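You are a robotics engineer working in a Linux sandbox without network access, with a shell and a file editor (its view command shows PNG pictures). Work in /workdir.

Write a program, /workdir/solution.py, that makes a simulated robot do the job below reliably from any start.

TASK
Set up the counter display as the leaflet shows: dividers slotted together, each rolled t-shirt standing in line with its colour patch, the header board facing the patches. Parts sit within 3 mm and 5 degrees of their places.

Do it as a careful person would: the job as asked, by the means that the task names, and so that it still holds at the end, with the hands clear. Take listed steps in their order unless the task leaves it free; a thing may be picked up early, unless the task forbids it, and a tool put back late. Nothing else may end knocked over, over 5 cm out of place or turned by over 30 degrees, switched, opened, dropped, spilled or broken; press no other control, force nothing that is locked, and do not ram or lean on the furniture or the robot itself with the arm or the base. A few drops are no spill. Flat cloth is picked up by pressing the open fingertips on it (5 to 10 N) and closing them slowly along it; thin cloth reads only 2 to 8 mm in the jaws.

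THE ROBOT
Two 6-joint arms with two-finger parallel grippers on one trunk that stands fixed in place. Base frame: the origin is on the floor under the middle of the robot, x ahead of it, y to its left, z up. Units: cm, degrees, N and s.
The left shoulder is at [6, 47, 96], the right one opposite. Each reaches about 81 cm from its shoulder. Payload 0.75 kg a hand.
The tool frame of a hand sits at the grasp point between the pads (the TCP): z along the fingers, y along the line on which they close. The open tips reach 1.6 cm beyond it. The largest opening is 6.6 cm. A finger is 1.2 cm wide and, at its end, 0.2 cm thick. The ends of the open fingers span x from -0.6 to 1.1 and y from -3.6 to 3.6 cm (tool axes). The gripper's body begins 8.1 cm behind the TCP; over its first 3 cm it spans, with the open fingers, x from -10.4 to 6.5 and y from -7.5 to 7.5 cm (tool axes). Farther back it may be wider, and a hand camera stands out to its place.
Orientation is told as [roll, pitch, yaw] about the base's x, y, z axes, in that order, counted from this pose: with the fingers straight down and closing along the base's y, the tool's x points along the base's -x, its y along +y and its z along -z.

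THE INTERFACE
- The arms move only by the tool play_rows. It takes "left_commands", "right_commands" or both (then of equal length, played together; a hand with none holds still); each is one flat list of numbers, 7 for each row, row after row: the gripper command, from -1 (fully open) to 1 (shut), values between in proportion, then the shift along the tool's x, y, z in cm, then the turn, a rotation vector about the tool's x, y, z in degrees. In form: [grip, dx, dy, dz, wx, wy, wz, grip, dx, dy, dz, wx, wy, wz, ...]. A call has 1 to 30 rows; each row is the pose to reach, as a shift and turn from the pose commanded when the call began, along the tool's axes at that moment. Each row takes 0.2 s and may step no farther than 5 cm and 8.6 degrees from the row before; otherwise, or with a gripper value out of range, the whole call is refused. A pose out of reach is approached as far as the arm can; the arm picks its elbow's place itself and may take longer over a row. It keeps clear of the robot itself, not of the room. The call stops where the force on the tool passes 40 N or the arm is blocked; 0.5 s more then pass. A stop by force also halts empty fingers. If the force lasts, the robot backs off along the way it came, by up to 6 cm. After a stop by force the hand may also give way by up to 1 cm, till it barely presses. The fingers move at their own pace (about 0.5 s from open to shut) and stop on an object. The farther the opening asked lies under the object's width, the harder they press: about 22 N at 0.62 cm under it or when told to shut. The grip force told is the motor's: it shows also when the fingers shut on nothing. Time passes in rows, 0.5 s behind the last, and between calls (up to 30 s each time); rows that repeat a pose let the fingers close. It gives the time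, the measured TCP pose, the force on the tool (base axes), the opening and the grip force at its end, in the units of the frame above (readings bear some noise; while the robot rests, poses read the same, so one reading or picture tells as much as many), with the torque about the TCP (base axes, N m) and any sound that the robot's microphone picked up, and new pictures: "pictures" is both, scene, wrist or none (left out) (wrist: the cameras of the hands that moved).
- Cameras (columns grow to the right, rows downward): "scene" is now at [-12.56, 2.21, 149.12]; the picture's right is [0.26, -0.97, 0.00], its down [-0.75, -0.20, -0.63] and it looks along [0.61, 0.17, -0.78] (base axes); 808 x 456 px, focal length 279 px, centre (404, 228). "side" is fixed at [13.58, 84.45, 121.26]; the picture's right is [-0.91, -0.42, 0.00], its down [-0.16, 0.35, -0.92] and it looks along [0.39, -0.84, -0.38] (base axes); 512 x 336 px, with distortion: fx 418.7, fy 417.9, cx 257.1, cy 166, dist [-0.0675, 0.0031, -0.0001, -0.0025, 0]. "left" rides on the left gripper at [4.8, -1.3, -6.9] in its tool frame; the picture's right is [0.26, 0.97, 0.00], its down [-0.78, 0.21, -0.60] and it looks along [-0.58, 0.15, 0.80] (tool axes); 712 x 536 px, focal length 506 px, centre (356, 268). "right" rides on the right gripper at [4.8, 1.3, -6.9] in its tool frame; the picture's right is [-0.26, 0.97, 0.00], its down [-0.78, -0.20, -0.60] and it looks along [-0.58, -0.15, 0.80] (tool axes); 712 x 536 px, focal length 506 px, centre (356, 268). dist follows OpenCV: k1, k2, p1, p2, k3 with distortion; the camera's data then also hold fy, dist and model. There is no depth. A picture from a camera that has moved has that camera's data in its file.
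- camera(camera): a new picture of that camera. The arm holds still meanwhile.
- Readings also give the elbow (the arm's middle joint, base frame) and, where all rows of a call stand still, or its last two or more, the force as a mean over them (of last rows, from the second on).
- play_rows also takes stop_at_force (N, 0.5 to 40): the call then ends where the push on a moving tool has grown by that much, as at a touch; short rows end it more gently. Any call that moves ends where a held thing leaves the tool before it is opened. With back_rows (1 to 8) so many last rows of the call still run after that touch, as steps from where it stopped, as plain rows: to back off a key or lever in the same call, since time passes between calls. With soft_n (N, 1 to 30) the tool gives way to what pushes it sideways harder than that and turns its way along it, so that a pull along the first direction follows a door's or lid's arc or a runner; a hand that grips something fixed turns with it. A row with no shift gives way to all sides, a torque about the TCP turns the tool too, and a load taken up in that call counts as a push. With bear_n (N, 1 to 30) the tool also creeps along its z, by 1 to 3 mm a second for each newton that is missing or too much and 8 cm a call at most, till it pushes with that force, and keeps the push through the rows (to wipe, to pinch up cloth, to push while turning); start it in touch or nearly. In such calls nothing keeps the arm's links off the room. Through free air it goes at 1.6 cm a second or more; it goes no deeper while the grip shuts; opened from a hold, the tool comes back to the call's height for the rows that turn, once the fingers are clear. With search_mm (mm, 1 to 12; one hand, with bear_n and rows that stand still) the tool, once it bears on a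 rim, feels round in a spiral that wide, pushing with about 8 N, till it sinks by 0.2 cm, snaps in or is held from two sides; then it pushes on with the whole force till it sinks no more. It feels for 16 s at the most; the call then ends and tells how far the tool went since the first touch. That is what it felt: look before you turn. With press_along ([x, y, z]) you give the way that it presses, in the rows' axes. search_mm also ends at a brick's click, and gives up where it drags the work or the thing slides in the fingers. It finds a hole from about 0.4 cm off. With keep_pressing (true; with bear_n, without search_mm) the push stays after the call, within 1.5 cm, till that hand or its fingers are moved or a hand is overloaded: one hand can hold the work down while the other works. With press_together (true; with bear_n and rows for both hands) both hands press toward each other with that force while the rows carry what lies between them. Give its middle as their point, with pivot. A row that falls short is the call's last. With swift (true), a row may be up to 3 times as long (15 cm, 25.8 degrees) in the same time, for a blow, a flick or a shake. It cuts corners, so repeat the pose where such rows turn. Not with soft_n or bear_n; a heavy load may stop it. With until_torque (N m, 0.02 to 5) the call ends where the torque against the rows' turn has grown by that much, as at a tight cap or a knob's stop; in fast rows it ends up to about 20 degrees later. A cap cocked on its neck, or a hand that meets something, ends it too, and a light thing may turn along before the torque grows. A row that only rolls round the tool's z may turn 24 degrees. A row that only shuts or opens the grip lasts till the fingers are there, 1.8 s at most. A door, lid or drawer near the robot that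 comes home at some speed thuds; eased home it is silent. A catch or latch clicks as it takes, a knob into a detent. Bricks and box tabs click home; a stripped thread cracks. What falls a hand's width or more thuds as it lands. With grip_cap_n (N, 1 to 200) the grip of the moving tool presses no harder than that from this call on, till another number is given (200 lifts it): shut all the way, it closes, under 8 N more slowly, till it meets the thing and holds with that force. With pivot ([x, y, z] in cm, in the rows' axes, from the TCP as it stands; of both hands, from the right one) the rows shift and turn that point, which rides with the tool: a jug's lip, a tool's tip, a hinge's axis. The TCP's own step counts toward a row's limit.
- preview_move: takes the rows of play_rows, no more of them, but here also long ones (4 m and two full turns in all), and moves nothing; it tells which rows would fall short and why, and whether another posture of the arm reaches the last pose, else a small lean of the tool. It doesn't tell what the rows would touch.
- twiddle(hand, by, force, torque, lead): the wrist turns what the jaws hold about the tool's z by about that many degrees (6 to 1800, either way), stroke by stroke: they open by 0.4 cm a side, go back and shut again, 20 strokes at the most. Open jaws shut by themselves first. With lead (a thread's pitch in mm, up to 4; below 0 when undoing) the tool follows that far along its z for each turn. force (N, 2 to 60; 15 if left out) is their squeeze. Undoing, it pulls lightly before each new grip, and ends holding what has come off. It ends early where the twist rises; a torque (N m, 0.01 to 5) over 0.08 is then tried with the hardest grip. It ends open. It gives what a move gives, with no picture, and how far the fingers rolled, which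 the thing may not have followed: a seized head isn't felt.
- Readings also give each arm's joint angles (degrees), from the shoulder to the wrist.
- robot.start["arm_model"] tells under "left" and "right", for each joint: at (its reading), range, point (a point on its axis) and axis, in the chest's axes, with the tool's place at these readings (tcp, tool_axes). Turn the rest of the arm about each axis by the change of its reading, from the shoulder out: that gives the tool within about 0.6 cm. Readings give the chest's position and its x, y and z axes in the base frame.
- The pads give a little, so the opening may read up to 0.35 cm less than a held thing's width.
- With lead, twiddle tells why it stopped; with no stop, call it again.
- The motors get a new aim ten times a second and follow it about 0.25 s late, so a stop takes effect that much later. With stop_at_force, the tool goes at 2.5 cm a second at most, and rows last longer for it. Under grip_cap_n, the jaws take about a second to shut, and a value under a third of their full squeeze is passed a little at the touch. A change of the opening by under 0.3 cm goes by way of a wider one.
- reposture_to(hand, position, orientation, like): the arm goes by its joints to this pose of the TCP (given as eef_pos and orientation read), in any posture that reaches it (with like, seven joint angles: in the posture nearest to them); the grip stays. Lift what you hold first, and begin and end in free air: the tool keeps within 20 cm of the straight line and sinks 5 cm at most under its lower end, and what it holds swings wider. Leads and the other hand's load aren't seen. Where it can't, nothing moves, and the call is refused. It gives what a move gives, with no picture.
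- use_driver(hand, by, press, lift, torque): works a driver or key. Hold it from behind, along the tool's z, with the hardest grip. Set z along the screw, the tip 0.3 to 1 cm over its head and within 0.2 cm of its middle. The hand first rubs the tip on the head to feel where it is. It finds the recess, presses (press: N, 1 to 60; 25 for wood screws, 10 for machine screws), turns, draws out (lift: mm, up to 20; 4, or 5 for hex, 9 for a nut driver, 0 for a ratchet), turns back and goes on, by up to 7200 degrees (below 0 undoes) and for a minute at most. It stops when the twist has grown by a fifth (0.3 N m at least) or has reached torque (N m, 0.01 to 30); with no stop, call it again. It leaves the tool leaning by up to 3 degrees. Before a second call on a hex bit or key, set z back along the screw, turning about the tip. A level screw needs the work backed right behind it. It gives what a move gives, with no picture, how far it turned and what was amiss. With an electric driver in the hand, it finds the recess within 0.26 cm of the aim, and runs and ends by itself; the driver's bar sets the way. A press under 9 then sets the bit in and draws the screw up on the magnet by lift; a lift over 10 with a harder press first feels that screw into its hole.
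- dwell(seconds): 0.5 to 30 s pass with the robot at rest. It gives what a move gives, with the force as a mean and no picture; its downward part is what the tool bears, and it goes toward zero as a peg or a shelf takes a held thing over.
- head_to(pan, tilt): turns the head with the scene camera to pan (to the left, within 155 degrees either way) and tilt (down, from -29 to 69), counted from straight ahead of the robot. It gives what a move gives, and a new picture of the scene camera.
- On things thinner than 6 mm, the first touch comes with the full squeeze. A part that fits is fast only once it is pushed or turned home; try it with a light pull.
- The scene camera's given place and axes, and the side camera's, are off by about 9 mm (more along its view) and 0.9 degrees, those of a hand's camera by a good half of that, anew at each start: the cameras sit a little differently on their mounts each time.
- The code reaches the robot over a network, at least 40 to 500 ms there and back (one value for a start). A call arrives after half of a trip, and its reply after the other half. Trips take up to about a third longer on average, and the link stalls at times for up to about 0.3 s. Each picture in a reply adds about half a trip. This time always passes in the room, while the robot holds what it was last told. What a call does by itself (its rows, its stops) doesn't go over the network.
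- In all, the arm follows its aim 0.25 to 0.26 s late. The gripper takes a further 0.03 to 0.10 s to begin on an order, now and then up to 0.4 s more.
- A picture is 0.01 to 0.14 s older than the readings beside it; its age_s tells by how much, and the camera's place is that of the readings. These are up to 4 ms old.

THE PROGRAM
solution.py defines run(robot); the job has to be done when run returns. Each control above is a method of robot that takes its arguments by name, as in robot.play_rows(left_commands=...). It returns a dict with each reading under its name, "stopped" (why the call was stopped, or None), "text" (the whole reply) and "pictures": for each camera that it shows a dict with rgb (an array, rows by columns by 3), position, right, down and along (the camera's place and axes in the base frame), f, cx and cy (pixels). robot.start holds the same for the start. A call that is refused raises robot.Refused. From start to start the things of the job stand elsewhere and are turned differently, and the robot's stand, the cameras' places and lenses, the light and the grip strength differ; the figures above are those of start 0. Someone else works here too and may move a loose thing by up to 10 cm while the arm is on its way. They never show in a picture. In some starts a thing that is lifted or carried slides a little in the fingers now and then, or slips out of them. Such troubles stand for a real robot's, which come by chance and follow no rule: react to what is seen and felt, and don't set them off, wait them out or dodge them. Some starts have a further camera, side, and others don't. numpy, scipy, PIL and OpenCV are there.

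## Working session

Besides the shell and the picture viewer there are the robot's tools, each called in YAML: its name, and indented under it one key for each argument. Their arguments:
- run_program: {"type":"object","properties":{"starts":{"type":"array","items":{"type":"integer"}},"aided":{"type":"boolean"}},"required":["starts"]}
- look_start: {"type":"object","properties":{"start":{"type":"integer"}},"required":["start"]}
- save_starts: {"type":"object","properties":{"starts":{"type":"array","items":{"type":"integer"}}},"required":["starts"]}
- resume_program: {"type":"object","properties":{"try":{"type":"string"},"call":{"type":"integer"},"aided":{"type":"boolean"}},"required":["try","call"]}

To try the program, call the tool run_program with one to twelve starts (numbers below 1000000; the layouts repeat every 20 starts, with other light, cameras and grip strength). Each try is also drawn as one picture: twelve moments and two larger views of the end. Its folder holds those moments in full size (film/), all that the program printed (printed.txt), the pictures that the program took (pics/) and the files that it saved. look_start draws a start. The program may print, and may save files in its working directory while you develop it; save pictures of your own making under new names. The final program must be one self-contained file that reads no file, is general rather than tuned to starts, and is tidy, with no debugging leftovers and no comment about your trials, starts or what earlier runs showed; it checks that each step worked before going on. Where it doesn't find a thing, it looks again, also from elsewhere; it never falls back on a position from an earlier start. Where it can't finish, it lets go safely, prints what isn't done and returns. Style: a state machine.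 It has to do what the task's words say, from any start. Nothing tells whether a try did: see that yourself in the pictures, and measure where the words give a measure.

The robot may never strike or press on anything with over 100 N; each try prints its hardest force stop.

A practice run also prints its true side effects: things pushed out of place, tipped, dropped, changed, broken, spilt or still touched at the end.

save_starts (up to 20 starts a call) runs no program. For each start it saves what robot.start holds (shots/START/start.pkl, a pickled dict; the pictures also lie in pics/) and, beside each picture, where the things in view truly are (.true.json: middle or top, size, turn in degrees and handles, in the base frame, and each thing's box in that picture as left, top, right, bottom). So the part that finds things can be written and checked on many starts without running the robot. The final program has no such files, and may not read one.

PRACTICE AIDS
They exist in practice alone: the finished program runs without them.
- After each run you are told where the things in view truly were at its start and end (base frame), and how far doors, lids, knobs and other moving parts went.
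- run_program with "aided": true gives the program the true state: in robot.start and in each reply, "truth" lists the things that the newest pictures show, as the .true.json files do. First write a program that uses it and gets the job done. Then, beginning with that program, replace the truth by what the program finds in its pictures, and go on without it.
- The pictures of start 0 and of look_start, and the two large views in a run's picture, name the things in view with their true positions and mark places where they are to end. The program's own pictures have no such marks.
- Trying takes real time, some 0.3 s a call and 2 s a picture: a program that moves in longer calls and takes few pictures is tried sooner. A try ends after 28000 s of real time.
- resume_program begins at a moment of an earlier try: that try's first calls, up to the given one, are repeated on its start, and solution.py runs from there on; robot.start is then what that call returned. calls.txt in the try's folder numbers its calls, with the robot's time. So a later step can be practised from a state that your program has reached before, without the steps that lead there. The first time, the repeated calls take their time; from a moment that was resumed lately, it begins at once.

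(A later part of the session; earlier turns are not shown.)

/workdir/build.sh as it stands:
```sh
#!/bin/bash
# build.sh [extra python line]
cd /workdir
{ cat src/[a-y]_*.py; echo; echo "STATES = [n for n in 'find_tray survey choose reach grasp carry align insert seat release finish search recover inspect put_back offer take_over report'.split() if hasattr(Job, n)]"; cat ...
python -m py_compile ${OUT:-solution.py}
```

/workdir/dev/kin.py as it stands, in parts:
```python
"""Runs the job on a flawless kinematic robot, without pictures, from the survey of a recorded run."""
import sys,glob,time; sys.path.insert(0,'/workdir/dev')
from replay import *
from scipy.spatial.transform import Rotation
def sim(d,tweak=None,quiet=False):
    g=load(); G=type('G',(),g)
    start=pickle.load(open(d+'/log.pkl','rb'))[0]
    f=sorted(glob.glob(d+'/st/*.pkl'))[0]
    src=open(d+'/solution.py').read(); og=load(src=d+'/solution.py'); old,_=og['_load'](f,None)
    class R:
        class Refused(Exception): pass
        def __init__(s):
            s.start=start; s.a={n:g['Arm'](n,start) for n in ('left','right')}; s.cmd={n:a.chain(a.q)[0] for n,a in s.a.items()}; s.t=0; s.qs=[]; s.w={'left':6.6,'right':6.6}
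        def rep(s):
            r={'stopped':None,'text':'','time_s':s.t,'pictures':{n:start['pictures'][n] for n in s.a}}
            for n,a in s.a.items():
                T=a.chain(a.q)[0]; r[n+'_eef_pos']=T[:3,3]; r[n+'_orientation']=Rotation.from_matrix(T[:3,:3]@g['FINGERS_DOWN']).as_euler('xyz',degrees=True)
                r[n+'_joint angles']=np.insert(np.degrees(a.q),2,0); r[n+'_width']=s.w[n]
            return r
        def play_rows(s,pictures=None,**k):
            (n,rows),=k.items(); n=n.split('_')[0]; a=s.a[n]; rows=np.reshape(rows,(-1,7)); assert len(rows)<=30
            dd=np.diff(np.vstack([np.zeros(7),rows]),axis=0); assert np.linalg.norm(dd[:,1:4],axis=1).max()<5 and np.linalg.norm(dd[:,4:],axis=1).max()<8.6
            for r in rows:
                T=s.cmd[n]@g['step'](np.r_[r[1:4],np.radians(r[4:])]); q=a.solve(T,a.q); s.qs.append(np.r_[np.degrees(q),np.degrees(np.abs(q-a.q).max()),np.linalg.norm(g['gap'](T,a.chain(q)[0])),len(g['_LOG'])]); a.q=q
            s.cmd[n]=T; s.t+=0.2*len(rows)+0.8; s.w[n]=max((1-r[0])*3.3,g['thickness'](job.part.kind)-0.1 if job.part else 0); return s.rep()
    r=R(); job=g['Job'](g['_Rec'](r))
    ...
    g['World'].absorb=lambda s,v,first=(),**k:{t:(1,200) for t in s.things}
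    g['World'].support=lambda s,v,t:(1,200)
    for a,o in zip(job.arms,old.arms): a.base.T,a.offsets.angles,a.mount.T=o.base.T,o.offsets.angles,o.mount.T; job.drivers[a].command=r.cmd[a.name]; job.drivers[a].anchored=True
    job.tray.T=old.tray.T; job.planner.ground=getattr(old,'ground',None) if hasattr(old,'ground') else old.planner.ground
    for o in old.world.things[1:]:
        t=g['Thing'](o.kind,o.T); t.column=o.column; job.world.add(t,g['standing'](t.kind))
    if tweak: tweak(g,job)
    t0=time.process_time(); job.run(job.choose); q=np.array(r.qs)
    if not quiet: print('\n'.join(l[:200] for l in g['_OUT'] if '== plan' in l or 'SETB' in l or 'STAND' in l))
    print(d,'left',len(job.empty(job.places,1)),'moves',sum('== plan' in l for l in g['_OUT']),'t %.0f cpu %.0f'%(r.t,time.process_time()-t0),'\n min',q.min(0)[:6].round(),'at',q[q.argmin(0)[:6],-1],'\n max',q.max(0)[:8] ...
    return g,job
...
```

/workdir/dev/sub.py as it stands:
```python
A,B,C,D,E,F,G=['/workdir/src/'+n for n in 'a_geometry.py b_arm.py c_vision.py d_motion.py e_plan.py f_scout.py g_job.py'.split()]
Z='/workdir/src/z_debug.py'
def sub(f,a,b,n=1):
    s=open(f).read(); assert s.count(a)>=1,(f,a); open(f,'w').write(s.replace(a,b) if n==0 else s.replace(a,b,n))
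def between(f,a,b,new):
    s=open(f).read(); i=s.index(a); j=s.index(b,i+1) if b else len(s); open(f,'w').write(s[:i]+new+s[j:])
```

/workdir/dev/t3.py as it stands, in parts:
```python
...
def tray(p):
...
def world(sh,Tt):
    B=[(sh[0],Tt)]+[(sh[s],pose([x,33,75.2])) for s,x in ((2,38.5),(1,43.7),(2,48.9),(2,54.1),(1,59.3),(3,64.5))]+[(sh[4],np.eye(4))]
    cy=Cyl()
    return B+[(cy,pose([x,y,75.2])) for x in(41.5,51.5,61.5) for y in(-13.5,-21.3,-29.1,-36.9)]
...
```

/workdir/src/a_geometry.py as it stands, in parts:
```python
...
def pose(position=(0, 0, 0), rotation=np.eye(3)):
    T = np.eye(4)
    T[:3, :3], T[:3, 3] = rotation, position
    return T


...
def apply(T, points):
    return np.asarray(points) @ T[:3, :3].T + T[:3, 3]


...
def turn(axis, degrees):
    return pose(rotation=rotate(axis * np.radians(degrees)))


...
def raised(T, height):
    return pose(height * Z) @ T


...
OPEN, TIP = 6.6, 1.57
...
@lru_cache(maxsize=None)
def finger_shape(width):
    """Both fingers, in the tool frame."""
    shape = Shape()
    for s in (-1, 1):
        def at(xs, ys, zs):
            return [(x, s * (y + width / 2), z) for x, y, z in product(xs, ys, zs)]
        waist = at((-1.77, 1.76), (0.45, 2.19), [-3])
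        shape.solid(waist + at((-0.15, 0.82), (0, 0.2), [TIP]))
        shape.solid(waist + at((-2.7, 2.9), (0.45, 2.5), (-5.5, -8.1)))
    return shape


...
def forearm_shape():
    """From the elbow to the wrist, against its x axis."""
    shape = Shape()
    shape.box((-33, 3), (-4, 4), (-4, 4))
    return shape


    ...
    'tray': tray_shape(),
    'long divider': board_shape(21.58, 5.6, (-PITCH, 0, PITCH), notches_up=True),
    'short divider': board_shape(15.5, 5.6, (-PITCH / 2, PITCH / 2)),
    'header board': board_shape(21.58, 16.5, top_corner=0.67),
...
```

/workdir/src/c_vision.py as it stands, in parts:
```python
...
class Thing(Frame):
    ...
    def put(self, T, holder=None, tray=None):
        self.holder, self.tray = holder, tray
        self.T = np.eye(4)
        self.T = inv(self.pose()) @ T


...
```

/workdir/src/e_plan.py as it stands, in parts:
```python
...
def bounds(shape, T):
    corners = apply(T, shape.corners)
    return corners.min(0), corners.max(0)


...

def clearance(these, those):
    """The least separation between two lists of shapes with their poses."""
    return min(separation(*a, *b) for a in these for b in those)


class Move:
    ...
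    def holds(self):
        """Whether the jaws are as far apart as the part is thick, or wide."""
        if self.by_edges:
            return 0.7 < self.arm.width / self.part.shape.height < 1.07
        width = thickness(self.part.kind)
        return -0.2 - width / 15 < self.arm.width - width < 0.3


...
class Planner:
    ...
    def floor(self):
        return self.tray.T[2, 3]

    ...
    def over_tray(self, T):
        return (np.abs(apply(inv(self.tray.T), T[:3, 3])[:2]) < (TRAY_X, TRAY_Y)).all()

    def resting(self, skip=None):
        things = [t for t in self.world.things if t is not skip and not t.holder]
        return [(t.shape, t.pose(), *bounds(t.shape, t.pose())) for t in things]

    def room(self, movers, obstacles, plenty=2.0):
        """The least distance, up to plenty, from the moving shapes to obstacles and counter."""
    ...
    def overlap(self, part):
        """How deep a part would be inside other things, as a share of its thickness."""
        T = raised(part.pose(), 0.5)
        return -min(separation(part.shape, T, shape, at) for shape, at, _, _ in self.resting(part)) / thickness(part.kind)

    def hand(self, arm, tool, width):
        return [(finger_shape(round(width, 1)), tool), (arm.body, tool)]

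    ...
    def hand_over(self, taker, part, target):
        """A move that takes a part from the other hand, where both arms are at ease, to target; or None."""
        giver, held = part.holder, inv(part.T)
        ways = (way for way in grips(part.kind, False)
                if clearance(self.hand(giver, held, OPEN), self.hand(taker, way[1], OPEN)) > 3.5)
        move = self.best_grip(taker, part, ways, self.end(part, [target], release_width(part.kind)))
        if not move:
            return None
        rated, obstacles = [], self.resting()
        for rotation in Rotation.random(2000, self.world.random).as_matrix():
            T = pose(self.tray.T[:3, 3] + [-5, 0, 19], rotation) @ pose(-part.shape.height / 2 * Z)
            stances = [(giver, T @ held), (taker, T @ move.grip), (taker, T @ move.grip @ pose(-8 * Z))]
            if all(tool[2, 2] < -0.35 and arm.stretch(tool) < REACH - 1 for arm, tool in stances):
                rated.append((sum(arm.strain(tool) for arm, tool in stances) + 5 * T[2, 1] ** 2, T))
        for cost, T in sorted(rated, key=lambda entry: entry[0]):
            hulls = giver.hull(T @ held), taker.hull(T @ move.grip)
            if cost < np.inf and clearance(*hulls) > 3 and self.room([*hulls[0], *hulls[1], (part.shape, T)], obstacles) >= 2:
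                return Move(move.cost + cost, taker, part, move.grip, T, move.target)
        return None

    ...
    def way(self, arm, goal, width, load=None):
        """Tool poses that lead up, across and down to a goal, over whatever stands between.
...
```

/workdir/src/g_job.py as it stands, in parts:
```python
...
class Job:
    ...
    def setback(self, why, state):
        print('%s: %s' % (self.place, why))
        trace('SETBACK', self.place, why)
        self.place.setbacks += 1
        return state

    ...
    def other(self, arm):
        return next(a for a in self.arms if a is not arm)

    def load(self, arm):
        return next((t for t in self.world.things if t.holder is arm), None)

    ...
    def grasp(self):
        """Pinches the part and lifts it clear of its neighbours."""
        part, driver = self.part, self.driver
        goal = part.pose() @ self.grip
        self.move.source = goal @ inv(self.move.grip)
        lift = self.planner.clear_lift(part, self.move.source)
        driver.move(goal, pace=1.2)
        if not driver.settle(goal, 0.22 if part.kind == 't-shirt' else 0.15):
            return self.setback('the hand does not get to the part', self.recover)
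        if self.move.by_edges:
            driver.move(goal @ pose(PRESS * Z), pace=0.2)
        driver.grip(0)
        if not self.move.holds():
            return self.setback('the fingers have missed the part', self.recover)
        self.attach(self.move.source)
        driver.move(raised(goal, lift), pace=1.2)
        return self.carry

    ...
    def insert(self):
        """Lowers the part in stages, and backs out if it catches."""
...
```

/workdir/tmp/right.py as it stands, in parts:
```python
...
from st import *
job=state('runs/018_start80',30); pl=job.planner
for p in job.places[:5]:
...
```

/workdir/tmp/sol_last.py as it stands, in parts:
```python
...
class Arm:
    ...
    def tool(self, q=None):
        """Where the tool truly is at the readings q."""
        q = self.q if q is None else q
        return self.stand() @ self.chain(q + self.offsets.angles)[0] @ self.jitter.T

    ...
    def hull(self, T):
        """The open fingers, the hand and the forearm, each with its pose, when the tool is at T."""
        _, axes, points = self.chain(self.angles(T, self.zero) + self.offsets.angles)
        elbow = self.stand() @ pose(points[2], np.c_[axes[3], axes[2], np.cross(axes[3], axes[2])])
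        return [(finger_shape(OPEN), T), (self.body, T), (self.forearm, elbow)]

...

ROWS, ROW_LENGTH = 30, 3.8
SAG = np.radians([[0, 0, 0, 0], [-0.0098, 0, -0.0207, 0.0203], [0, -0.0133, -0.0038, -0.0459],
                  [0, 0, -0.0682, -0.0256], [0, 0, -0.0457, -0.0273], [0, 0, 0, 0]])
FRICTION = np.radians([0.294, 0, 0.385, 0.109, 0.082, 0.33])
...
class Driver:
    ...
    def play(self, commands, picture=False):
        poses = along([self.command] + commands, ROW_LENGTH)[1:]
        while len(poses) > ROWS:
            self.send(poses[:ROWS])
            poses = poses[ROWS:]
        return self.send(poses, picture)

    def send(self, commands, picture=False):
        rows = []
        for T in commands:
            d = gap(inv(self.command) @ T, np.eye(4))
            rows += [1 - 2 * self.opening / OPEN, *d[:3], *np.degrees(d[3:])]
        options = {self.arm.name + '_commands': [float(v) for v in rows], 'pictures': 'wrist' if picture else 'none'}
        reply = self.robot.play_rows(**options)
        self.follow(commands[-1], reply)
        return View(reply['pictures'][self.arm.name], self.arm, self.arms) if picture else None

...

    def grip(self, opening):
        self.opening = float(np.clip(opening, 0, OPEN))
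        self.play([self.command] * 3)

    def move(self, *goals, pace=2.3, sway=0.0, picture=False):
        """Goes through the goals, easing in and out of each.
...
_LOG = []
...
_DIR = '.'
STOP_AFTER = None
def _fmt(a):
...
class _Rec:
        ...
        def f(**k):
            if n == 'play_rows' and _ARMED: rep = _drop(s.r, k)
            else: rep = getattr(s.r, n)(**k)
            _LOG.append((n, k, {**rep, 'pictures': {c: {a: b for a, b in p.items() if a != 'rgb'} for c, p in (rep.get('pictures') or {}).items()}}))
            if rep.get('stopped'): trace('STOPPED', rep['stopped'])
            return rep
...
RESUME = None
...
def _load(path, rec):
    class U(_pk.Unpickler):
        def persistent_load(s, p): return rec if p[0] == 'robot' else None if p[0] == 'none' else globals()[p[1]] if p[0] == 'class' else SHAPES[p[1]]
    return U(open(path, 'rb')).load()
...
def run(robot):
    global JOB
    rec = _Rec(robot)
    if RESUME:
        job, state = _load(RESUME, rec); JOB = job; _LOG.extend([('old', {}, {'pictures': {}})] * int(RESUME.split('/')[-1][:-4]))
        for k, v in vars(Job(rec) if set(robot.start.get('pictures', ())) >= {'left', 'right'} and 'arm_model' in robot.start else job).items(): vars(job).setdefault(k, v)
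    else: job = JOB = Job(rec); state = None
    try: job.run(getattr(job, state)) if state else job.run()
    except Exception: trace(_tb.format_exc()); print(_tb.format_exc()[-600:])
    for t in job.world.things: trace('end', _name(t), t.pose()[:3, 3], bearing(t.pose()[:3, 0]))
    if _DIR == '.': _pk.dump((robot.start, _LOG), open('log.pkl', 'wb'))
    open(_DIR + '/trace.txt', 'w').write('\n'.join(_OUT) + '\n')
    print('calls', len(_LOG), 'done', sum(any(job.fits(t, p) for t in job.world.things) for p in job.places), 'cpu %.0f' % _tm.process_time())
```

```bash
cd /workdir; python - <<'E'
import sys; sys.path.insert(0,'dev')
from sub import *
K='/workdir/dev/kin.py'
sub(K,"s.w[n]=max((1-r[0])*3.3,g['thickness'](job.part.kind)-0.1 if job.part else 0); return s.rep()","s.w[n]=max((1-r[0])*3.3,(5.5 if job.move.by_edges and job.arm.name==n else g['thickness'](job.part.kind)-0.1) if job.part else 0); return s.rep()")
sub(K,"; a.q=q\n","; a.q=q\n                if each: each(g,job,n,q)\n")
sub(K,"def sim(d,tweak=None,quiet=False):","def sim(d,tweak=None,quiet=False,each=None):")
sub(K,"if '== plan' in l or","if 'offer' in l or '== plan' in l or")
E
cat > tmp/kinfall.py <<'E'
import sys; sys.path.insert(0,'/workdir/dev')
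from kin import *
def case(seed):
    rng=np.random.default_rng(seed); gaps={}
    def tweak(g,job):
        G=type('G',(),{k:staticmethod(v) if callable(v) else v for k,v in g.items()})
        kind=['long divider','short divider'][seed%2]; n=int(rng.integers(0,2+seed%2))
        parts=sorted([t for t in job.world.things if t.kind==kind],key=lambda t:t.T[0,3])
        def done(t,p): t.put(job.tray.T@p.T,tray=job.tray)
        if seed%2:
            for t,p in zip([t for t in job.world.things if t.kind=='long divider'],job.steps[0]): done(t,p)
            job.steps.pop(0)
        for t,p in list(zip(parts,job.steps[0]))[:n]: done(t,p)
        t=parts[n]
        for _ in range(500):
            lean=rng.choice([90,90,90,75,60,50,110,120]); yaw=rng.choice([0,180])+rng.normal()*35
            T=G.pose([rng.uniform(36,60),rng.uniform(0,36),0])@G.turn(G.Z,yaw)@G.turn(G.Y,lean)@G.turn(G.Z,0)@G.pose(-2.8*G.Z)
            T=G.raised(T,job.planner.floor()-G.bounds(t.shape,T)[0][2]+rng.choice([0,1.35,6.2] if lean==90 else [0,1.35])); t.put(T,tray=job.tray if job.planner.over_tray(T) else None)
            if job.planner.overlap(t)<0: break
        print('seed',seed,kind,n,'at',G.apply(T,2.8*G.Z),'lean',lean,'yaw %.0f'%yaw)
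        g['STOP_AFTER']=lambda j,name: name=='search' or name=='release' and j.part is t
    def each(g,job,n,q):
        a=job.arms[n=='right']; o=job.other(a); a.q=q; H=[a.hull(a.tool()),o.hull(o.tool())]; H=[[(g['finger_shape'](round(min(job.drivers[x].opening,6.6),1)),h[0][1])]+h[1:] for x,h in zip((a,o),H)]
        def note(k,v): gaps[k]=min(gaps.get(k,(9,0)),(round(v,1),len(g['_LOG'])))
        note('arms',g['clearance'](*H)); p=job.part
        if p and p.holder:
            h=H[p.holder is a]; note('load-body',g['clearance'](h[1:],[(p.shape,p.pose())])); note('load-fingers',g['clearance'](h[:1],[(p.shape,p.pose())]))
        note('body',job.planner.room(H[0][1:],job.planner.resting(),3))
    g,job=sim('runs/018_start80',tweak,each=each); print(' gaps',gaps,flush=True)
    tb=[l for l in g['_OUT'] if 'Traceback' in l]; print(*tb)
for s in sys.argv[1:]: case(int(s))
E
export OMP_NUM_THREADS=1 OPENBLAS_NUM_THREADS=1
(timeout 500 python tmp/kinfall.py 0 1 2 > tmp/k1.txt 2>&1 & timeout 500 python tmp/kinfall.py 3 4 5 > tmp/k2.txt 2>&1; wait); cat tmp/k1.txt tmp/k2.txt
```

```text
seed 0 long divider 1 at [38.98 24.14 76.55] lean 90 yaw -4
  0 == plan left lo [36.19 24.36 76.55] -> [36.19 24.36 76.55] cost 0.85 tilt 90 grip [2.12 -3.49 2.80] yaw [-94.50 -94.50] str [38.41 38.41] q 25 112 1 43; 25 112 1 43;
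  7 carry -> offer t=26 w 5.50
  8 STAND BY right 58 moved
  9 offer long divider at (-2.9, 0.0) in the tray cost 3.00 grip [-0.00 3.79 4.10] tilt 30.00 held [1.12 -3.49 2.80]
 11 offer -> take_over t=39 w 5.50
 18 STAND BY left 58 moved
 21 STAND BY left 43 moved
runs/018_start80 left 16 moves 1 t 114 cpu 8 
 min [  28.  -36.   35.   -8.   42. -100.] at [11. 17. 18. 17.  4. 15.] 
 max [ 64.9  56.4 116.5  60.4  95.4  59.1   7.8   0. ] at [17. 30. 20. 12.  0.  0. 11. 16.]
 gaps {'arms': (np.float64(4.2), 12), 'body': (np.float64(0.9), 30), 'load-body': (np.float64(1.2), 12), 'load-fingers': (np.float64(-0.1), 13)}

seed 1 short divider 1 at [43.91 28.38 81.4 ] lean 90 yaw 199
  0 == plan left sh [46.56 29.30 81.40] -> [46.56 29.30 81.40] cost 0.48 tilt 90 grip [2.12 3.45 2.80] yaw [-70.87 -70.87] str [40.41 40.41] q 20 107 1 53; 20 107 1 53;
  6 carry -> offer t=23 w 5.50
  7 STAND BY right 58 moved
  8 offer short divider at (-0.2, -5.3) in the tray cost 3.27 grip [0.00 -4.49 4.14] tilt 15.00 held [1.12 3.45 2.80]
 11 offer -> take_over t=38 w 5.50
 18 STAND BY left 58 moved
 22 STAND BY left 43 moved
runs/018_start80 left 14 moves 1 t 119 cpu 11 
 min [  22.  -36.   35.  -12.   47. -140.] at [ 1. 17. 19. 31.  5. 12.] 
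 max [ 64.9  58.5 116.5  56.9  95.4  59.1   6.9   0. ] at [17. 31. 21.  9.  0.  0.  1. 17.]
 gaps {'arms': (np.float64(4.2), 15), 'body': (np.float64(2.6), 31), 'load-body': (np.float64(3.3), 13), 'load-fingers': (np.float64(-0.1), 14)}

seed 2 long divider 1 at [37.32  9.9  76.15] lean 110 yaw 169
  0 == plan right lo [39.90 9.38 77.11] -> [39.90 9.38 77.11] cost 2.53 tilt 105 grip [1.35 -6.99 2.44] yaw [78.61 78.61] str [57.59 57.59] q 59 48 -4 72; 59 48 -4 72;
  2 STAND BY left 58 moved
  8 carry -> offer t=31 w 5.50
  9 offer long divider at (-2.9, 0.0) in the tray cost 2.50 grip [0.00 0.99 4.14] tilt 15.00 held [0.38 -6.99 2.70]
 13 offer -> take_over t=43 w 5.50
 21 STAND BY right 58 moved
 23 STAND BY right 43 moved
runs/018_start80 left 16 moves 1 t 118 cpu 12 
 min [  27.  -36.   35.   -8.   53. -141.] at [18.  1. 21.  1. 22. 15.] 
 max [ 64.9  60.  116.5  71.6 107.4  59.2   7.1   0. ] at [ 1.  5.  0. 11.  2.  2. 13. 14.]
 gaps {'arms': (np.float64(4.6), 15), 'body': (np.float64(2.3), 32), 'load-body': (np.float64(2.4), 15), 'load-fingers': (np.float64(-0.1), 16)}

seed 3 short divider 2 at [39.83 26.44 75.2 ] lean 90 yaw -71
  0 == plan left sh [38.91 29.09 75.20] -> [38.91 29.09 75.20] cost 1.21 tilt 90 grip [2.12 3.45 2.80] yaw [19.30 19.30] str [37.34 37.34] q 25 115 1 40; 25 115 1 40;
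  6 carry -> offer t=21 w 5.50
  7 STAND BY right 58 moved
  8 offer short divider at (-0.2, -5.3) in the tray cost 3.18 grip [0.00 -4.49 4.14] tilt 15.00 held [1.12 3.45 2.80]
 11 offer -> take_over t=37 w 5.50
 18 STAND BY left 58 moved
 21 STAND BY left 43 moved
runs/018_start80 left 13 moves 1 t 116 cpu 13 
 min [  23.  -36.   34.  -12.   39. -124.] at [17. 17. 17. 30.  3. 12.] 
 max [ 64.9  58.5 116.5  56.9 113.2  59.1   8.5   0. ] at [17. 30. 20. 17. 17.  0. 17. 12.]
 gaps {'arms': (np.float64(4.2), 15), 'body': (np.float64(2.6), 30), 'load-body': (np.float64(3.3), 13), 'load-fingers': (np.float64(-0.1), 14)}

seed 4 long divider 1 at [47.04 13.03 81.4 ] lean 90 yaw 206
long divider at (-2.9, 0.0) in the tray: it is 9.73 cm and 92.9 degrees off
  0 SETBACK long divider at (-2.9, 0.0) in the tray it is 9.73 cm and 92.9 degrees off
  0 == plan left lo [49.55 14.26 81.40] -> [49.55 14.26 81.40] cost 0.48 tilt 90 grip [2.12 5.99 2.80] yaw [-63.82 -63.82] str [48.30 48.30] q 33 85 1 62; 33 85 1 62;
  6 carry -> offer t=22 w 5.50
  7 STAND BY right 58 moved
  8 offer long divider at (-2.9, 0.0) in the tray cost 2.79 grip [-0.00 -3.79 4.10] tilt 30.00 held [1.12 5.99 2.80]
 10 offer -> take_over t=35 w 5.50
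 17 STAND BY left 58 moved
 19 STAND BY left 43 moved
runs/018_start80 left 16 moves 1 t 110 cpu 9 
 min [  23.  -36.   35.   -8.   52. -131.] at [16. 16. 16. 16. 28. 11.] 
 max [ 64.9  56.4 116.5  56.8 113.4  59.1   8.4   0. ] at [16. 28. 18. 16. 16.  0. 16. 11.]
 gaps {'arms': (np.float64(4.4), 12), 'body': (np.float64(0.9), 28), 'load-body': (np.float64(1.2), 12), 'load-fingers': (np.float64(-0.1), 13)}

seed 5 short divider 2 at [37.09  1.76 75.2 ] lean 90 yaw -19
  0 == plan right sh [34.44 2.68 75.20] -> [34.44 2.68 75.20] cost 0.61 tilt 90 grip [2.12 3.45 2.80] yaw [70.66 70.66] str [54.33 54.33] q 51 64 1 65; 51 64 1 65;
  7 carry -> offer t=26 w 5.50
  8 STAND BY left 58 moved
  9 offer short divider at (-0.2, -5.3) in the tray cost 4.79 grip [-0.00 -4.19 4.12] tilt 25.00 held [1.12 3.45 2.80]
 11 offer -> take_over t=39 w 5.50
 18 STAND BY right 58 moved
 22 STAND BY right 43 moved
runs/018_start80 left 13 moves 1 t 114 cpu 19 
 min [ 19. -36.  34. -25.  51. -60.] at [11.  7. 19. 15.  9. 16.] 
 max [ 64.9  61.2 116.5  62.3 109.3  65.3   9.1   0. ] at [ 7. 31.  0. 11.  1. 35. 11. 11.]
 gaps {'arms': (np.float64(3.2), 21), 'body': (np.float64(2.4), 4), 'load-body': (np.float64(2.7), 12), 'load-fingers': (np.float64(-0.1), 13)}
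```

```bash
cd /workdir; python - <<'E'
import sys; sys.path.insert(0,'dev')
from sub import *
sub(Z,'''    if RESUME:
        job, state = _load(RESUME, rec); JOB = job; _LOG.extend([('old', {}, {'pictures': {}})] * int(RESUME.split('/')[-1][:-4]))
''','''    if RESUME:
        def _t(f): return abs(_pk.load(open(f.split('/st/')[0] + '/log.pkl', 'rb'))[1][int(f[-7:-4]) - 1][2]['time_s'] - robot.start['time_s'])
        res = min(['/workdir/runs/%s/st/%03d.pkl' % r for r in RESUME], key=_t); print(res)
        job, state = _load(res, rec); JOB = job; _LOG.extend([('old', {}, {'pictures': {}})] * int(res[-7:-4]))
        for p in job.places: vars(p).pop('aim', None); vars(p).setdefault('catches', 0)
        if hasattr(job, 'ground'): job.planner.ground = job.ground
        for a in job.arms: a.forearm = forearm_shape()
''')
E
for d in 014_start55 018_start77 014_start63; do ls runs/$d/st | tr '\n' ' '; grep -n -- '-> search' runs/$d/trace.txt | head -2; done; sed -n 30,36p runs/014_start55/calls.txt | cut -c1-150
```

```text
026.pkl 034.pkl 062.pkl 068.pkl 083.pkl 110.pkl 135.pkl 160.pkl 167.pkl 176.pkl 188.pkl 196.pkl 214.pkl 78: 34 recover -> search t=193 w 2.60
142: 83 choose -> search t=436 w 2.58
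026.pkl 034.pkl 063.pkl 069.pkl 084.pkl 112.pkl 138.pkl 164.pkl 190.pkl 216.pkl 80: 34 recover -> search t=201 w 2.60
144: 84 choose -> search t=458 w 2.60
026.pkl 033.pkl 061.pkl 070.pkl 098.pkl 100.pkl 128.pkl 134.pkl 151.pkl 178.pkl 203.pkl 228.pkl 253.pkl 278.pkl 77: 33 recover -> search t=190 w 2.59
125: 70 recover -> search t=394 w 2.59
30 181.1 s play_rows
31 183.6 s play_rows
32 187.6 s play_rows
33 189.2 s play_rows
34 192.7 s play_rows
35 193.6 s reposture_to
36 199.1 s play_rows
```

```bash
cd /workdir; cat > tmp/res.py <<'E'
RESUME = [('014_start55', 34), ('018_start77', 34), ('018_start80', 118), ('014_start63', 151)]
STOP_AFTER = lambda job, name: name == 'release' or name == 'search' and job.place.setbacks > 2
E
./build.sh "$(cat tmp/res.py)"
```

```text
(no output)
```

resume_program:
  try: "014_start55"
  call: 34

```text
start 55: the program ran to its end; ended at 509 s after 70 calls; force stops 0; side effects: none; picture: runs/019_start55/film.png
truly, at the start (base frame, cm): long divider middle [43.7, 33.0, 78.0], turned -90.0 degrees; long divider middle [59.3, 33.0, 78.0], turned -90.0 degrees; short divider middle [38.5, 33.0, 78.0], turned -90.0 degrees; short divider middle [48.9, 33.0, 78.0], turned -90.0 degrees; short divider middle [54.1, 33.0, 78.0], turned -90.0 degrees; header board middle [64.5, 33.0, 83.4], turned -90.0 degrees; rolled pink t-shirt middle [61.5, -29.1, 79.7], turned -115.0 degrees; rolled pink t-shirt middle [61.5, -13.5, 79.7], turned -90.0 degrees; rolled pink t-shirt middle [61.5, -21.3, 79.7], turned -65.0 degrees; rolled yellow t-shirt middle [61.5, -36.9, 79.7], turned -40.0 degrees; rolled yellow t-shirt middle [41.5, -13.5, 79.7], turned -140.0 degrees; rolled yellow t-shirt middle [51.5, -29.1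, 79.7], turned -115.0 degrees; rolled green t-shirt middle [41.5, -36.9, 79.7], turned -90.0 degrees; rolled green t-shirt middle [41.5, -29.1, 79.7], turned -65.0 degrees; rolled green t-shirt middle [51.5, -36.9, 79.7], turned -40.0 degrees; rolled blue t-shirt middle [41.5, -21.3, 79.7], turned -140.0 degrees
truly, at the end (base frame, cm): long divider middle [48.8, 1.5, 78.6], turned 92.0 degrees; long divider middle [59.3, 33.0, 78.0], turned -90.0 degrees; short divider middle [38.5, 33.0, 78.0], turned -90.0 degrees; short divider middle [48.9, 33.1, 78.0], turned -90.0 degrees; short divider middle [54.1, 33.0, 78.0], turned -90.0 degrees; header board middle [64.5, 33.0, 83.4], turned -90.0 degrees; rolled pink t-shirt middle [61.5, -29.1, 79.7], turned -115.0 degrees; rolled pink t-shirt middle [61.5, -13.5, 79.7], turned -90.0 degrees; rolled pink t-shirt middle [61.5, -21.3, 79.7], turned -65.0 degrees; rolled yellow t-shirt middle [61.5, -36.9, 79.7], turned -40.0 degrees; rolled yellow t-shirt middle [41.5, -13.5, 79.7], turned -140.0 degrees; rolled yellow t-shirt middle [51.5, -29.1, 79.7], turned -115.0 degrees; rolled green t-shirt middle [41.5, -36.9, 79.7], turned -90.0 degrees; rolled green t-shirt middle [41.5, -29.1, 79.7], turned -65.0 degrees; rolled green t-shirt middle [51.5, -36.9, 79.7], turned -40.0 degrees; rolled blue t-shirt middle [41.5, -21.3, 79.7], turned -140.0 degrees
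/workdir/runs/014_start55/st/034.pkl
calls 104 done 1 cpu 87
```

```bash
cd /workdir; grep -v '^ *[0-9]* check' runs/019_start55/trace.txt | sed -n '18,90p' | cut -c1-230
```

```text
 56  look 56 r cam 0.00 tr:0.86/147 0.5s
 57  look 57 r cam 0.01 tr:0.94/878 sh:0.48/29 0.8s
 58  look 58 r cam 0.01 tr:0.95/785 0.4s
 60  look 60 r cam 0.01 tr:0.85/13 0.5s
 61  look 61 r cam 0.00 tr:0.95/247 0.4s
 62 found long divider [43.34 23.33 76.10] 89.29 [0.93 0.38 0.04] 0.97 2166 None
 62 search -> choose t=336 w 6.59
 62 == plan left lo [43.34 23.33 76.10] -> [43.34 23.33 76.10] cost 2.92 tilt 90 grip [2.12 2.51 2.80] yaw [-67.83 -67.83] str [48.80 48.80] q 40 84 -4 59; 40 84 -4 59;
 63  look 63 l cam 0.01 tr:0.90/178 lo:0.99/89 [-0.02 0.00 0.06 0.01 0.44 -0.10] 0.3s
 64   settle [-0.10 -0.01 0.04 0.08 0.12 -0.07] [0.07 -0.08 0.08 0.01 0.15 -0.01] [-1.00 1.00 1.00 -1.00 -1.00 -0.64]
 67 carry -> offer t=383 w 5.49
 68 STAND BY right 58 moved
 69  look 69 l cam 0.01 tr:0.81/79 lo*:0.98/91 [0.02 0.01 -0.02 -0.35 -0.10 -0.02] 0.4s
 69 offer long divider at (-2.9, 0.0) in the tray cost 12.98 grip [-0.00 -8.59 5.14] tilt 20.00 held [1.12 2.59 2.80]
 74  look 74 l cam 0.02 tr:1.00/50 lo*:0.96/92 [-0.27 -0.01 0.54 0.61 -6.44 0.08] 0.3s
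 74 offer -> take_over t=415 w 5.49
 76  look 76 r cam 0.01 tr:0.93/267 lo*:0.88/129 [-0.02 0.08 -0.42 5.15 0.08 0.99] 0.5s
 77   settle [0.20 0.00 0.18 0.21 -0.27 -0.13] [-0.11 0.08 -0.36 0.04 -0.06 -0.03] [1.00 1.00 -0.12 1.00 -1.00 -1.00]
 78   settle [0.06 -0.05 0.08 0.03 0.15 -0.23] [-0.07 0.00 -0.17 -0.10 0.16 0.35] [-1.00 1.00 -1.00 0.95 -1.00 -0.64]
 85 STAND BY left 58 moved
 85 take_over -> carry t=454 w 0.19
 86 carry -> align t=461 w 0.19
 87 STAND BY left 43 moved
 88  look 88 l cam 0.01 tr:0.88/893 lo*:0.92/212 [0.03 -0.00 -0.03 0.13 -0.56 -0.18] 0.7s
 89  look 89 r cam 0.01 tr:0.88/179 lo*:0.94/47 [-0.00 0.01 0.01 -0.04 -0.02 0.03] 0.2s
 90   settle [0.11 0.10 0.29 0.27 -0.24 0.09] [-0.02 -0.06 -0.41 0.08 0.14 -0.09] [0.02 1.00 1.00 1.00 -1.00 -1.00]
 91   settle [0.06 0.01 -0.23 -0.13 0.13 0.03] [-0.02 0.41 -0.35 -0.04 0.12 -0.01] [-0.53 -1.00 -1.00 1.00 1.00 -1.00]
 92   settle [-0.09 0.01 -0.03 0.03 0.29 -0.10] [0.00 0.01 0.05 0.18 0.12 0.10] [-0.49 1.00 -1.00 -0.91 1.00 -0.18]
 94  look 94 l cam 0.01 tr:0.88/783 lo*:0.96/203 [0.06 -0.02 0.02 0.20 0.09 -0.05] 0.7s
 94 down 4.67 lag -0.05 part [0.03 -0.10 -0.11 -0.13 -0.29 -0.07] tray [51.44 1.38 74.91] 2.07 w 0.19
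 96  look 96 l cam 0.00 tr:0.89/839 lo*:0.93/192 [0.00 0.01 -0.03 0.02 -0.02 -0.14] 0.4s
 96 down 3.17 lag 0.01 part [0.04 -0.09 -0.00 -0.06 -0.05 -0.11] tray [51.45 1.37 74.91] 2.05 w 0.19
 98  look 98 l cam 0.00 tr:0.90/840 lo*:0.91/179 [-0.02 -0.01 0.00 0.08 -0.01 0.03] 0.5s
 98 down 1.50 lag -0.05 part [0.00 -0.00 -0.05 -0.00 -0.01 0.09] tray [51.42 1.35 74.91] 1.92 w 0.19
100  look 100 l cam 0.00 tr:0.90/828 lo*:0.78/170 [0.03 0.02 0.01 -0.18 0.09 0.06] 0.5s
100 down -0.05 lag 0.10 part [0.04 -0.00 0.05 0.00 0.25 -0.18] tray [51.41 1.35 74.91] 1.90 w 0.19
100 seat [0.04 -0.00 0.00] 0.05
100 seat [0.04 -0.00 0.00] 0.05
100 seat [0.04 -0.00 0.00] 0.05
100 seat [0.04 -0.00 0.00] 0.05
104  look 104 l cam 0.00 tr:0.88/866 lo:0.90/141 [-0.02 0.01 -0.03 -0.08 -0.26 0.04] 0.5s
104  look 103 r cam 0.01 tr:0.89/331 sh:0.60/112 lo:0.84/128 [0.10 -0.04 -0.04 0.06 -0.73 0.08] 0.4s
104 placed long divider [True True] [0.08 0.74] [0.11 -0.02 -0.06 0.01 -0.74 -0.06]
104 end tr [51.41 1.37 74.91] 1.84
104 end lo [59.14 32.80 74.86] -0.04
104 end sh [48.71 32.81 74.87] 0.00
104 end sh [53.93 32.79 74.87] -0.02
104 end sh [38.31 32.79 74.88] -0.03
104 end he [64.31 32.80 74.87] -0.10
104 end t-1 [51.29 -29.34 74.93] -0.00
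104 end t-2 [41.27 -29.34 74.94] -0.00
104 end t-3 [51.27 -13.74 74.92] 0.00
104 end t-3 [51.28 -21.54 74.93] 0.00
104 end t-0 [61.29 -13.74 74.90] -0.00
104 end t-3 [41.28 -21.53 74.95] 0.00
104 end t-0 [61.30 -21.54 74.92] -0.00
104 end t-1 [41.28 -13.74 74.93] -0.00
104 end t-2 [41.27 -37.15 74.90] -0.00
104 end t-2 [51.28 -37.15 74.92] 0.00
104 end t-0 [61.28 -29.36 74.92] -0.00
104 end t-1 [61.30 -37.16 74.90] 0.00
104 end lo [48.64 1.26 75.45] 1.70
```

View /workdir/runs/019_start55/film.png

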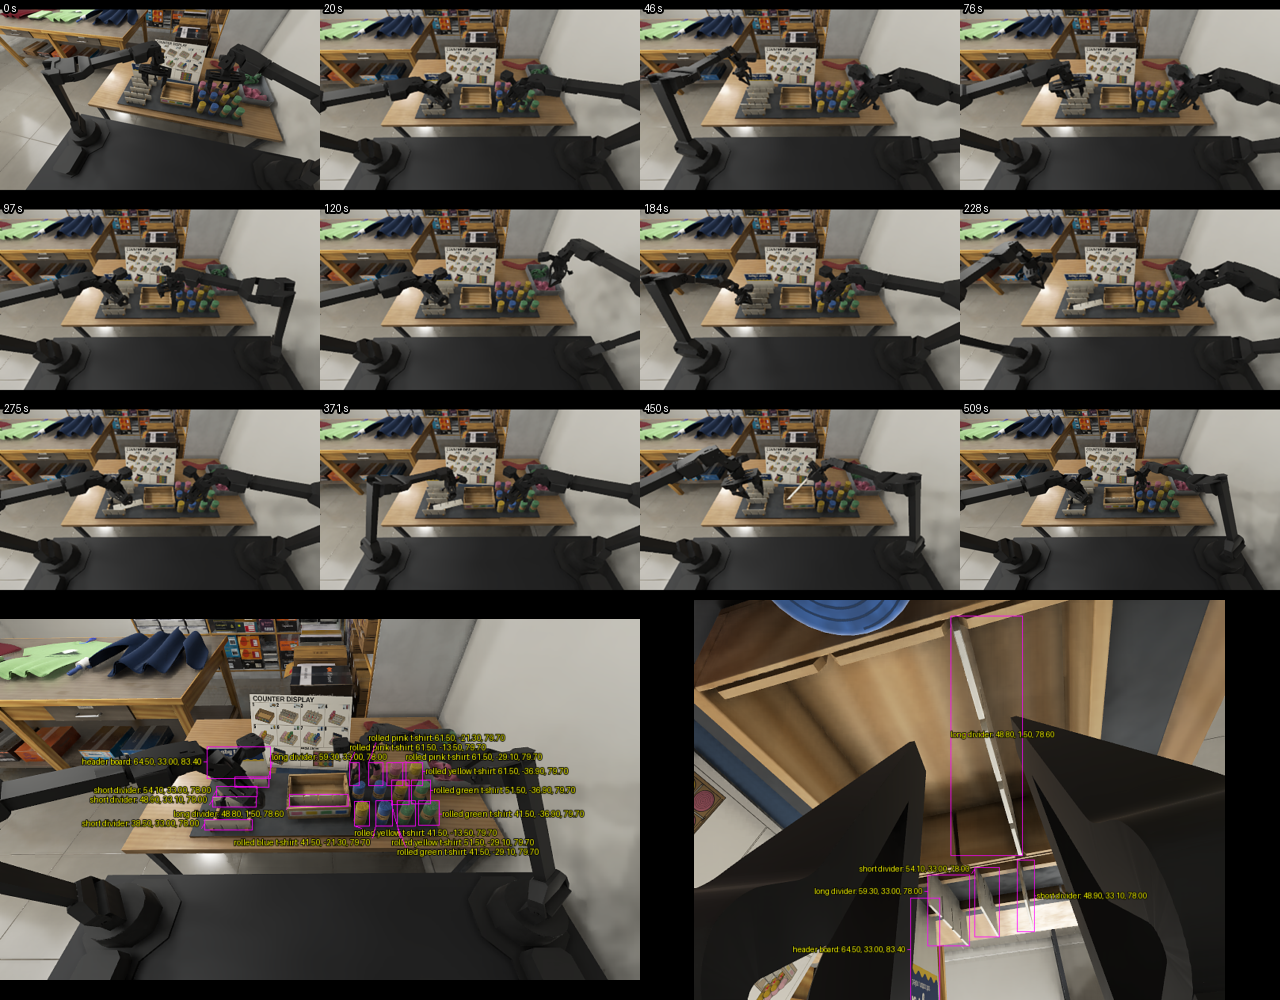

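```bash
cd /workdir; python - <<'E'
import sys; sys.path.insert(0,'dev')
from sub import *
sub(D,"def send(self, commands, picture=False):","def send(self, commands, picture=False, **options):")
sub(D,'''        options = {self.arm.name + '_commands': [float(v) for v in rows], 'pictures': 'wrist' if picture else 'none'}
        reply = self.robot.play_rows(**options)
''','''        options[self.arm.name + '_commands'] = [float(v) for v in rows]
        reply = self.robot.play_rows(pictures='wrist' if picture else 'none', **options)
''')
sub(D,'''    def grip(self, opening):
        self.opening = float(np.clip(opening, 0, OPEN))
        self.play([self.command] * 3)
''','''    def grip(self, opening, squeeze=FULL_SQUEEZE):
        self.opening = float(np.clip(opening, 0, OPEN))
        self.send([self.command] * 3, grip_cap_n=squeeze)
''')
sub(D,"ROWS, ROW_LENGTH = 30, 3.8\n","ROWS, ROW_LENGTH = 30, 3.8\nFULL_SQUEEZE, LIGHT_SQUEEZE = 200, 10  # N; the light one keeps a board from buckling when it is held by its edges\n")
sub(G,'''        driver.grip(0)
        if not self.move.holds():
            return self.setback('the fingers have missed''','''        driver.grip(0, LIGHT_SQUEEZE if self.move.by_edges else FULL_SQUEEZE)
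        if not self.move.holds():
            return self.setback('the fingers have missed''')
sub(E,"self.hand(taker, way[1], OPEN)) > 3.5)","self.hand(taker, way[1], OPEN)) > 3)")
sub(E,"clearance(*hulls) > 3 and","clearance(*hulls) > 2.8 and")
sub('/workdir/dev/kin.py',"def play_rows(s,pictures=None,**k):","def play_rows(s,pictures=None,grip_cap_n=None,**k):")
E
./build.sh "$(cat tmp/res.py)"; uptime
python - <<'E'
import cv2,numpy as np
ims=[cv2.imread('/workdir/runs/019_start55/ov/%03d.jpg'%i) for i in (63,69,74,76,88,94)]
ims=[cv2.resize(i,None,fx=0.7,fy=0.7) for i in ims]
cv2.imwrite('/workdir/tmp/m.jpg',np.vstack([np.hstack(ims[:3]),np.hstack(ims[3:])]))
E
```

```text
 09:35:51 up 15:38,  0 users,  load average: 0.05, 0.20, 0.72
```

View /workdir/tmp/m.jpg

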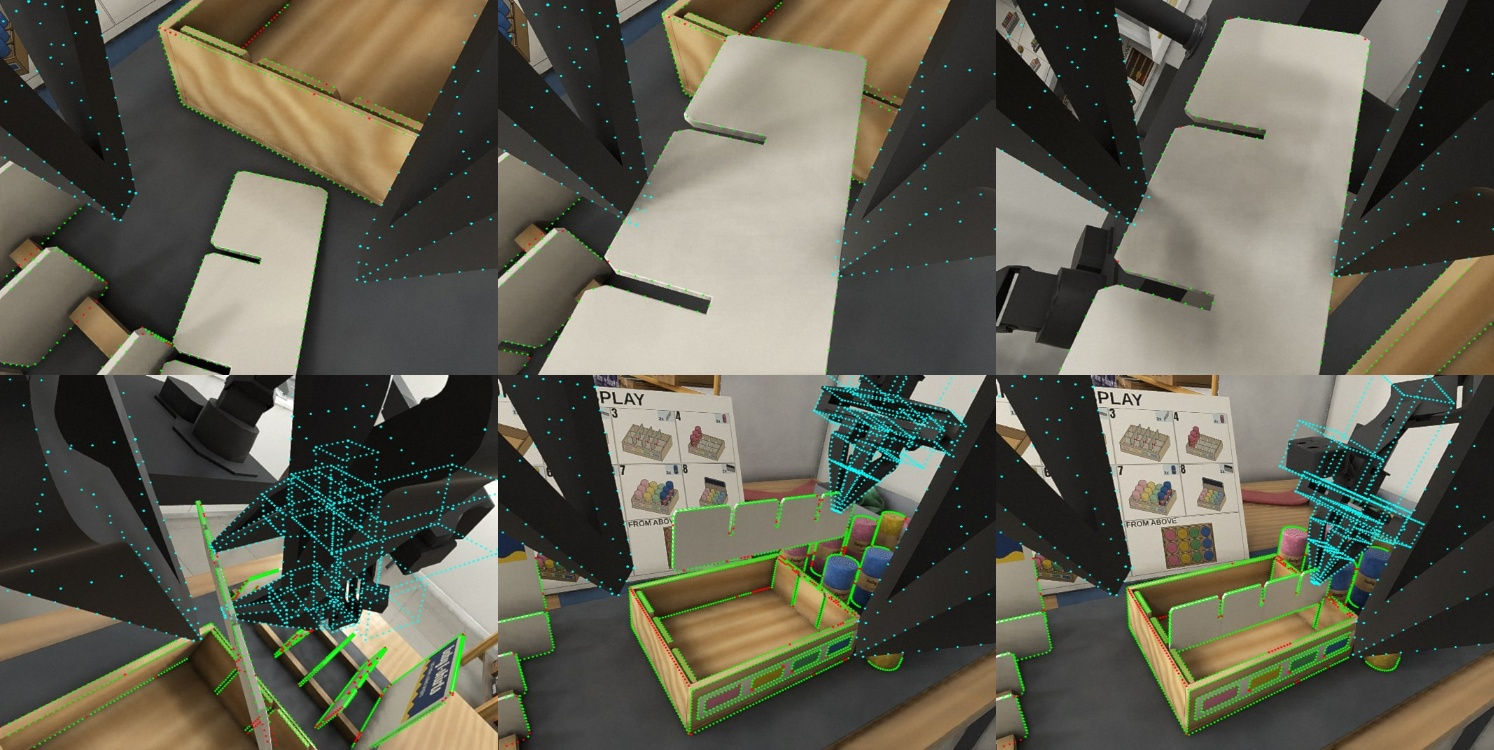

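resume_program:
  try: "018_start80"
  call: 118

```text
start 80: the program ran to its end; ended at 843 s after 67 calls; force stops 0; side effects: none; picture: runs/020_start80/film.png
truly, at the start (base frame, cm): long divider middle [43.7, 33.0, 78.0], turned -90.0 degrees; long divider middle [59.3, 33.0, 78.0], turned -90.0 degrees; short divider middle [38.5, 33.0, 78.0], turned -90.0 degrees; short divider middle [48.9, 33.0, 78.0], turned -90.0 degrees; short divider middle [54.1, 33.0, 78.0], turned -90.0 degrees; header board middle [64.5, 33.0, 83.4], turned -90.0 degrees; rolled pink t-shirt middle [61.5, -29.1, 79.7], turned -115.0 degrees; rolled pink t-shirt middle [61.5, -13.5, 79.7], turned -90.0 degrees; rolled pink t-shirt middle [61.5, -21.3, 79.7], turned -65.0 degrees; rolled yellow t-shirt middle [61.5, -36.9, 79.7], turned -40.0 degrees; rolled yellow t-shirt middle [41.5, -13.5, 79.7], turned -140.0 degrees; rolled yellow t-shirt middle [51.5, -29.1, 79.7], turned -115.0 degrees; rolled green t-shirt middle [41.5, -36.9, 79.7], turned -90.0 degrees; rolled green t-shirt middle [41.5, -29.1, 79.7], turned -65.0 degrees; rolled green t-shirt middle [51.5, -36.9, 79.7], turned -40.0 degrees; rolled blue t-shirt middle [41.5, -21.3, 79.7], turned -140.0 degrees
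truly, at the end (base frame, cm): long divider middle [53.9, 4.0, 78.6], turned -90.0 degrees; long divider middle [48.6, 4.0, 78.6], turned -90.0 degrees; short divider middle [51.3, -1.3, 78.6], turned -180.0 degrees; short divider middle [51.3, 9.3, 78.6], turned 0.0 degrees; short divider middle [54.1, 33.0, 78.0], turned -90.0 degrees; header board middle [64.5, 33.0, 83.4], turned -90.0 degrees; rolled pink t-shirt middle [61.5, -29.1, 79.7], turned -115.0 degrees; rolled pink t-shirt middle [61.5, -13.5, 79.7], turned -90.0 degrees; rolled pink t-shirt middle [61.5, -21.3, 79.7], turned -65.0 degrees; rolled yellow t-shirt middle [61.5, -36.9, 79.7], turned -40.0 degrees; rolled yellow t-shirt middle [41.5, -13.5, 79.7], turned -140.0 degrees; rolled yellow t-shirt middle [51.5, -29.1, 79.7], turned -115.0 degrees; rolled green t-shirt middle [41.5, -36.9, 79.7], turned -90.0 degrees; rolled green t-shirt middle [41.5, -29.1, 79.7], turned -65.0 degrees; rolled green t-shirt middle [51.5, -36.9, 79.7], turned -40.0 degrees; rolled blue t-shirt middle [41.5, -21.3, 79.7], turned -140.0 degrees
/workdir/runs/018_start80/st/118.pkl
calls 185 done 4 cpu 92
```

```bash
cd /workdir; grep -v '^ *[0-9]* \(check\|end\|seat\)' runs/020_start80/trace.txt | sed -n '21,60p' | cut -c1-200
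```

```text
145  look 145 r cam 0.00 tr:0.93/272 0.5s
146 found short divider [38.54 33.02 76.44] 17.96 [1.00 0.01 0.04] 0.94 1225 None
146 search -> choose t=688 w 6.58
146 == plan left sh [38.54 33.02 76.44] -> [38.54 33.02 76.44] cost 1.18 tilt 90 grip [2.12 -3.45 2.80] yaw [-89.45 -89.45] str [36.10 36.10] q 22 118 -1 39; 22 118 -1 39;
147  look 147 l cam 0.00 tr:0.93/181 sh:0.95/102 [-0.02 0.03 0.16 -0.62 2.03 -0.08] 0.4s
148   settle [0.03 -0.05 -0.09 0.01 -0.07 0.12] [0.08 0.15 -0.03 -0.04 -0.18 0.23] [-1.00 1.00 -0.60 1.00 -1.00 -1.00]
151 carry -> offer t=736 w 5.54
152 STAND BY right 58 moved
153  look 153 l cam 0.00 sh*:0.99/102 [0.01 0.02 -0.01 0.06 -0.12 -0.19] 0.5s
153 offer short divider at (-0.2, -5.3) in the tray cost 4.03 grip [-0.00 4.59 4.14] tilt 20.00 held [1.19 -3.40 2.79]
156  look 156 l cam 0.01 tr:0.93/30 sh*:0.95/102 [0.02 0.00 -0.00 0.00 0.07 -0.02] 0.8s
156 offer -> take_over t=757 w 5.54
157  look 157 r cam 0.01 tr:0.94/191 sh*:0.87/131 [0.12 -0.10 0.01 -0.03 0.13 0.73] 0.6s
158   settle [-0.21 0.03 0.15 0.10 0.06 0.11] [0.12 -0.40 0.54 0.15 -0.04 -0.14] [1.00 1.00 -1.00 1.00 -1.00 -1.00]
159   settle [-0.13 0.02 0.16 0.07 0.07 0.17] [0.06 -0.20 0.12 0.06 0.16 0.03] [1.00 -1.00 1.00 1.00 -1.00 -1.00]
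164 STAND BY left 58 moved
164 take_over -> carry t=786 w 0.24
167 carry -> align t=796 w 0.24
168 STAND BY left 43 moved
169  look 169 l cam 0.00 tr:0.95/802 sh*:0.95/149 [0.06 0.01 -0.23 -0.29 0.47 0.11] 0.5s
170  look 170 r cam 0.01 tr:0.97/76 sh*:0.76/34 [-0.02 -0.01 0.04 0.33 -0.08 -0.16] 0.4s
171   settle [0.09 0.06 0.09 0.07 -0.18 0.04] [-0.00 0.10 -0.33 -0.09 0.06 -0.05] [-0.80 1.00 1.00 1.00 -1.00 1.00]
172   settle [-0.02 0.12 0.07 0.30 0.09 -0.19] [0.02 0.08 -0.32 0.22 0.09 0.15] [-0.04 1.00 -1.00 -1.00 1.00 -1.00]
173   settle [0.00 0.06 0.08 0.14 -0.09 0.29] [0.01 -0.14 0.15 0.04 -0.25 -0.23] [0.52 1.00 -1.00 1.00 1.00 1.00]
175  look 175 l cam 0.00 tr:0.95/640 sh*:0.88/104 [0.04 0.00 0.01 -0.06 0.24 0.05] 0.4s
175 down 4.67 lag -0.01 part [0.00 -0.15 -0.06 -0.01 0.40 -0.21] tray [51.65 3.92 75.05] 0.04 w 0.24
177  look 177 l cam 0.00 tr:0.95/607 sh*:0.89/76 [0.00 -0.00 -0.02 -0.03 -0.04 0.05] 0.3s
177 down 3.17 lag -0.02 part [-0.03 -0.12 -0.03 -0.07 0.01 -0.21] tray [51.65 3.92 75.05] 0.04 w 0.24
179  look 179 l cam 0.01 tr:0.94/592 t-0:0.50/12 sh*:0.83/48 [0.03 0.01 0.00 -0.03 0.14 -0.05] 0.5s
179 down 1.50 lag 0.03 part [-0.04 -0.14 -0.00 -0.07 0.24 0.03] tray [51.64 3.92 75.05] 0.04 w 0.24
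181  look 181 l cam 0.01 tr:0.93/588 sh*:0.91/35 [0.03 0.00 -0.03 0.00 0.06 -0.04] 0.4s
181 down -0.05 lag 0.08 part [0.01 0.03 0.07 0.06 -0.10 0.24] tray [51.64 3.94 75.05] 0.10 w 0.24
185  look 185 l cam 0.00 tr:0.94/782 sh:0.90/97 [-0.00 0.01 -0.01 -0.20 0.15 0.05] 0.4s
185  look 184 r cam 0.02 tr:0.99/156 sh:0.90/96 [0.04 -0.03 -0.04 0.09 -0.02 0.01] 0.4s
185 placed short divider [True True] [0.05 0.30] [0.05 0.01 -0.03 -0.05 0.03 0.29]
```

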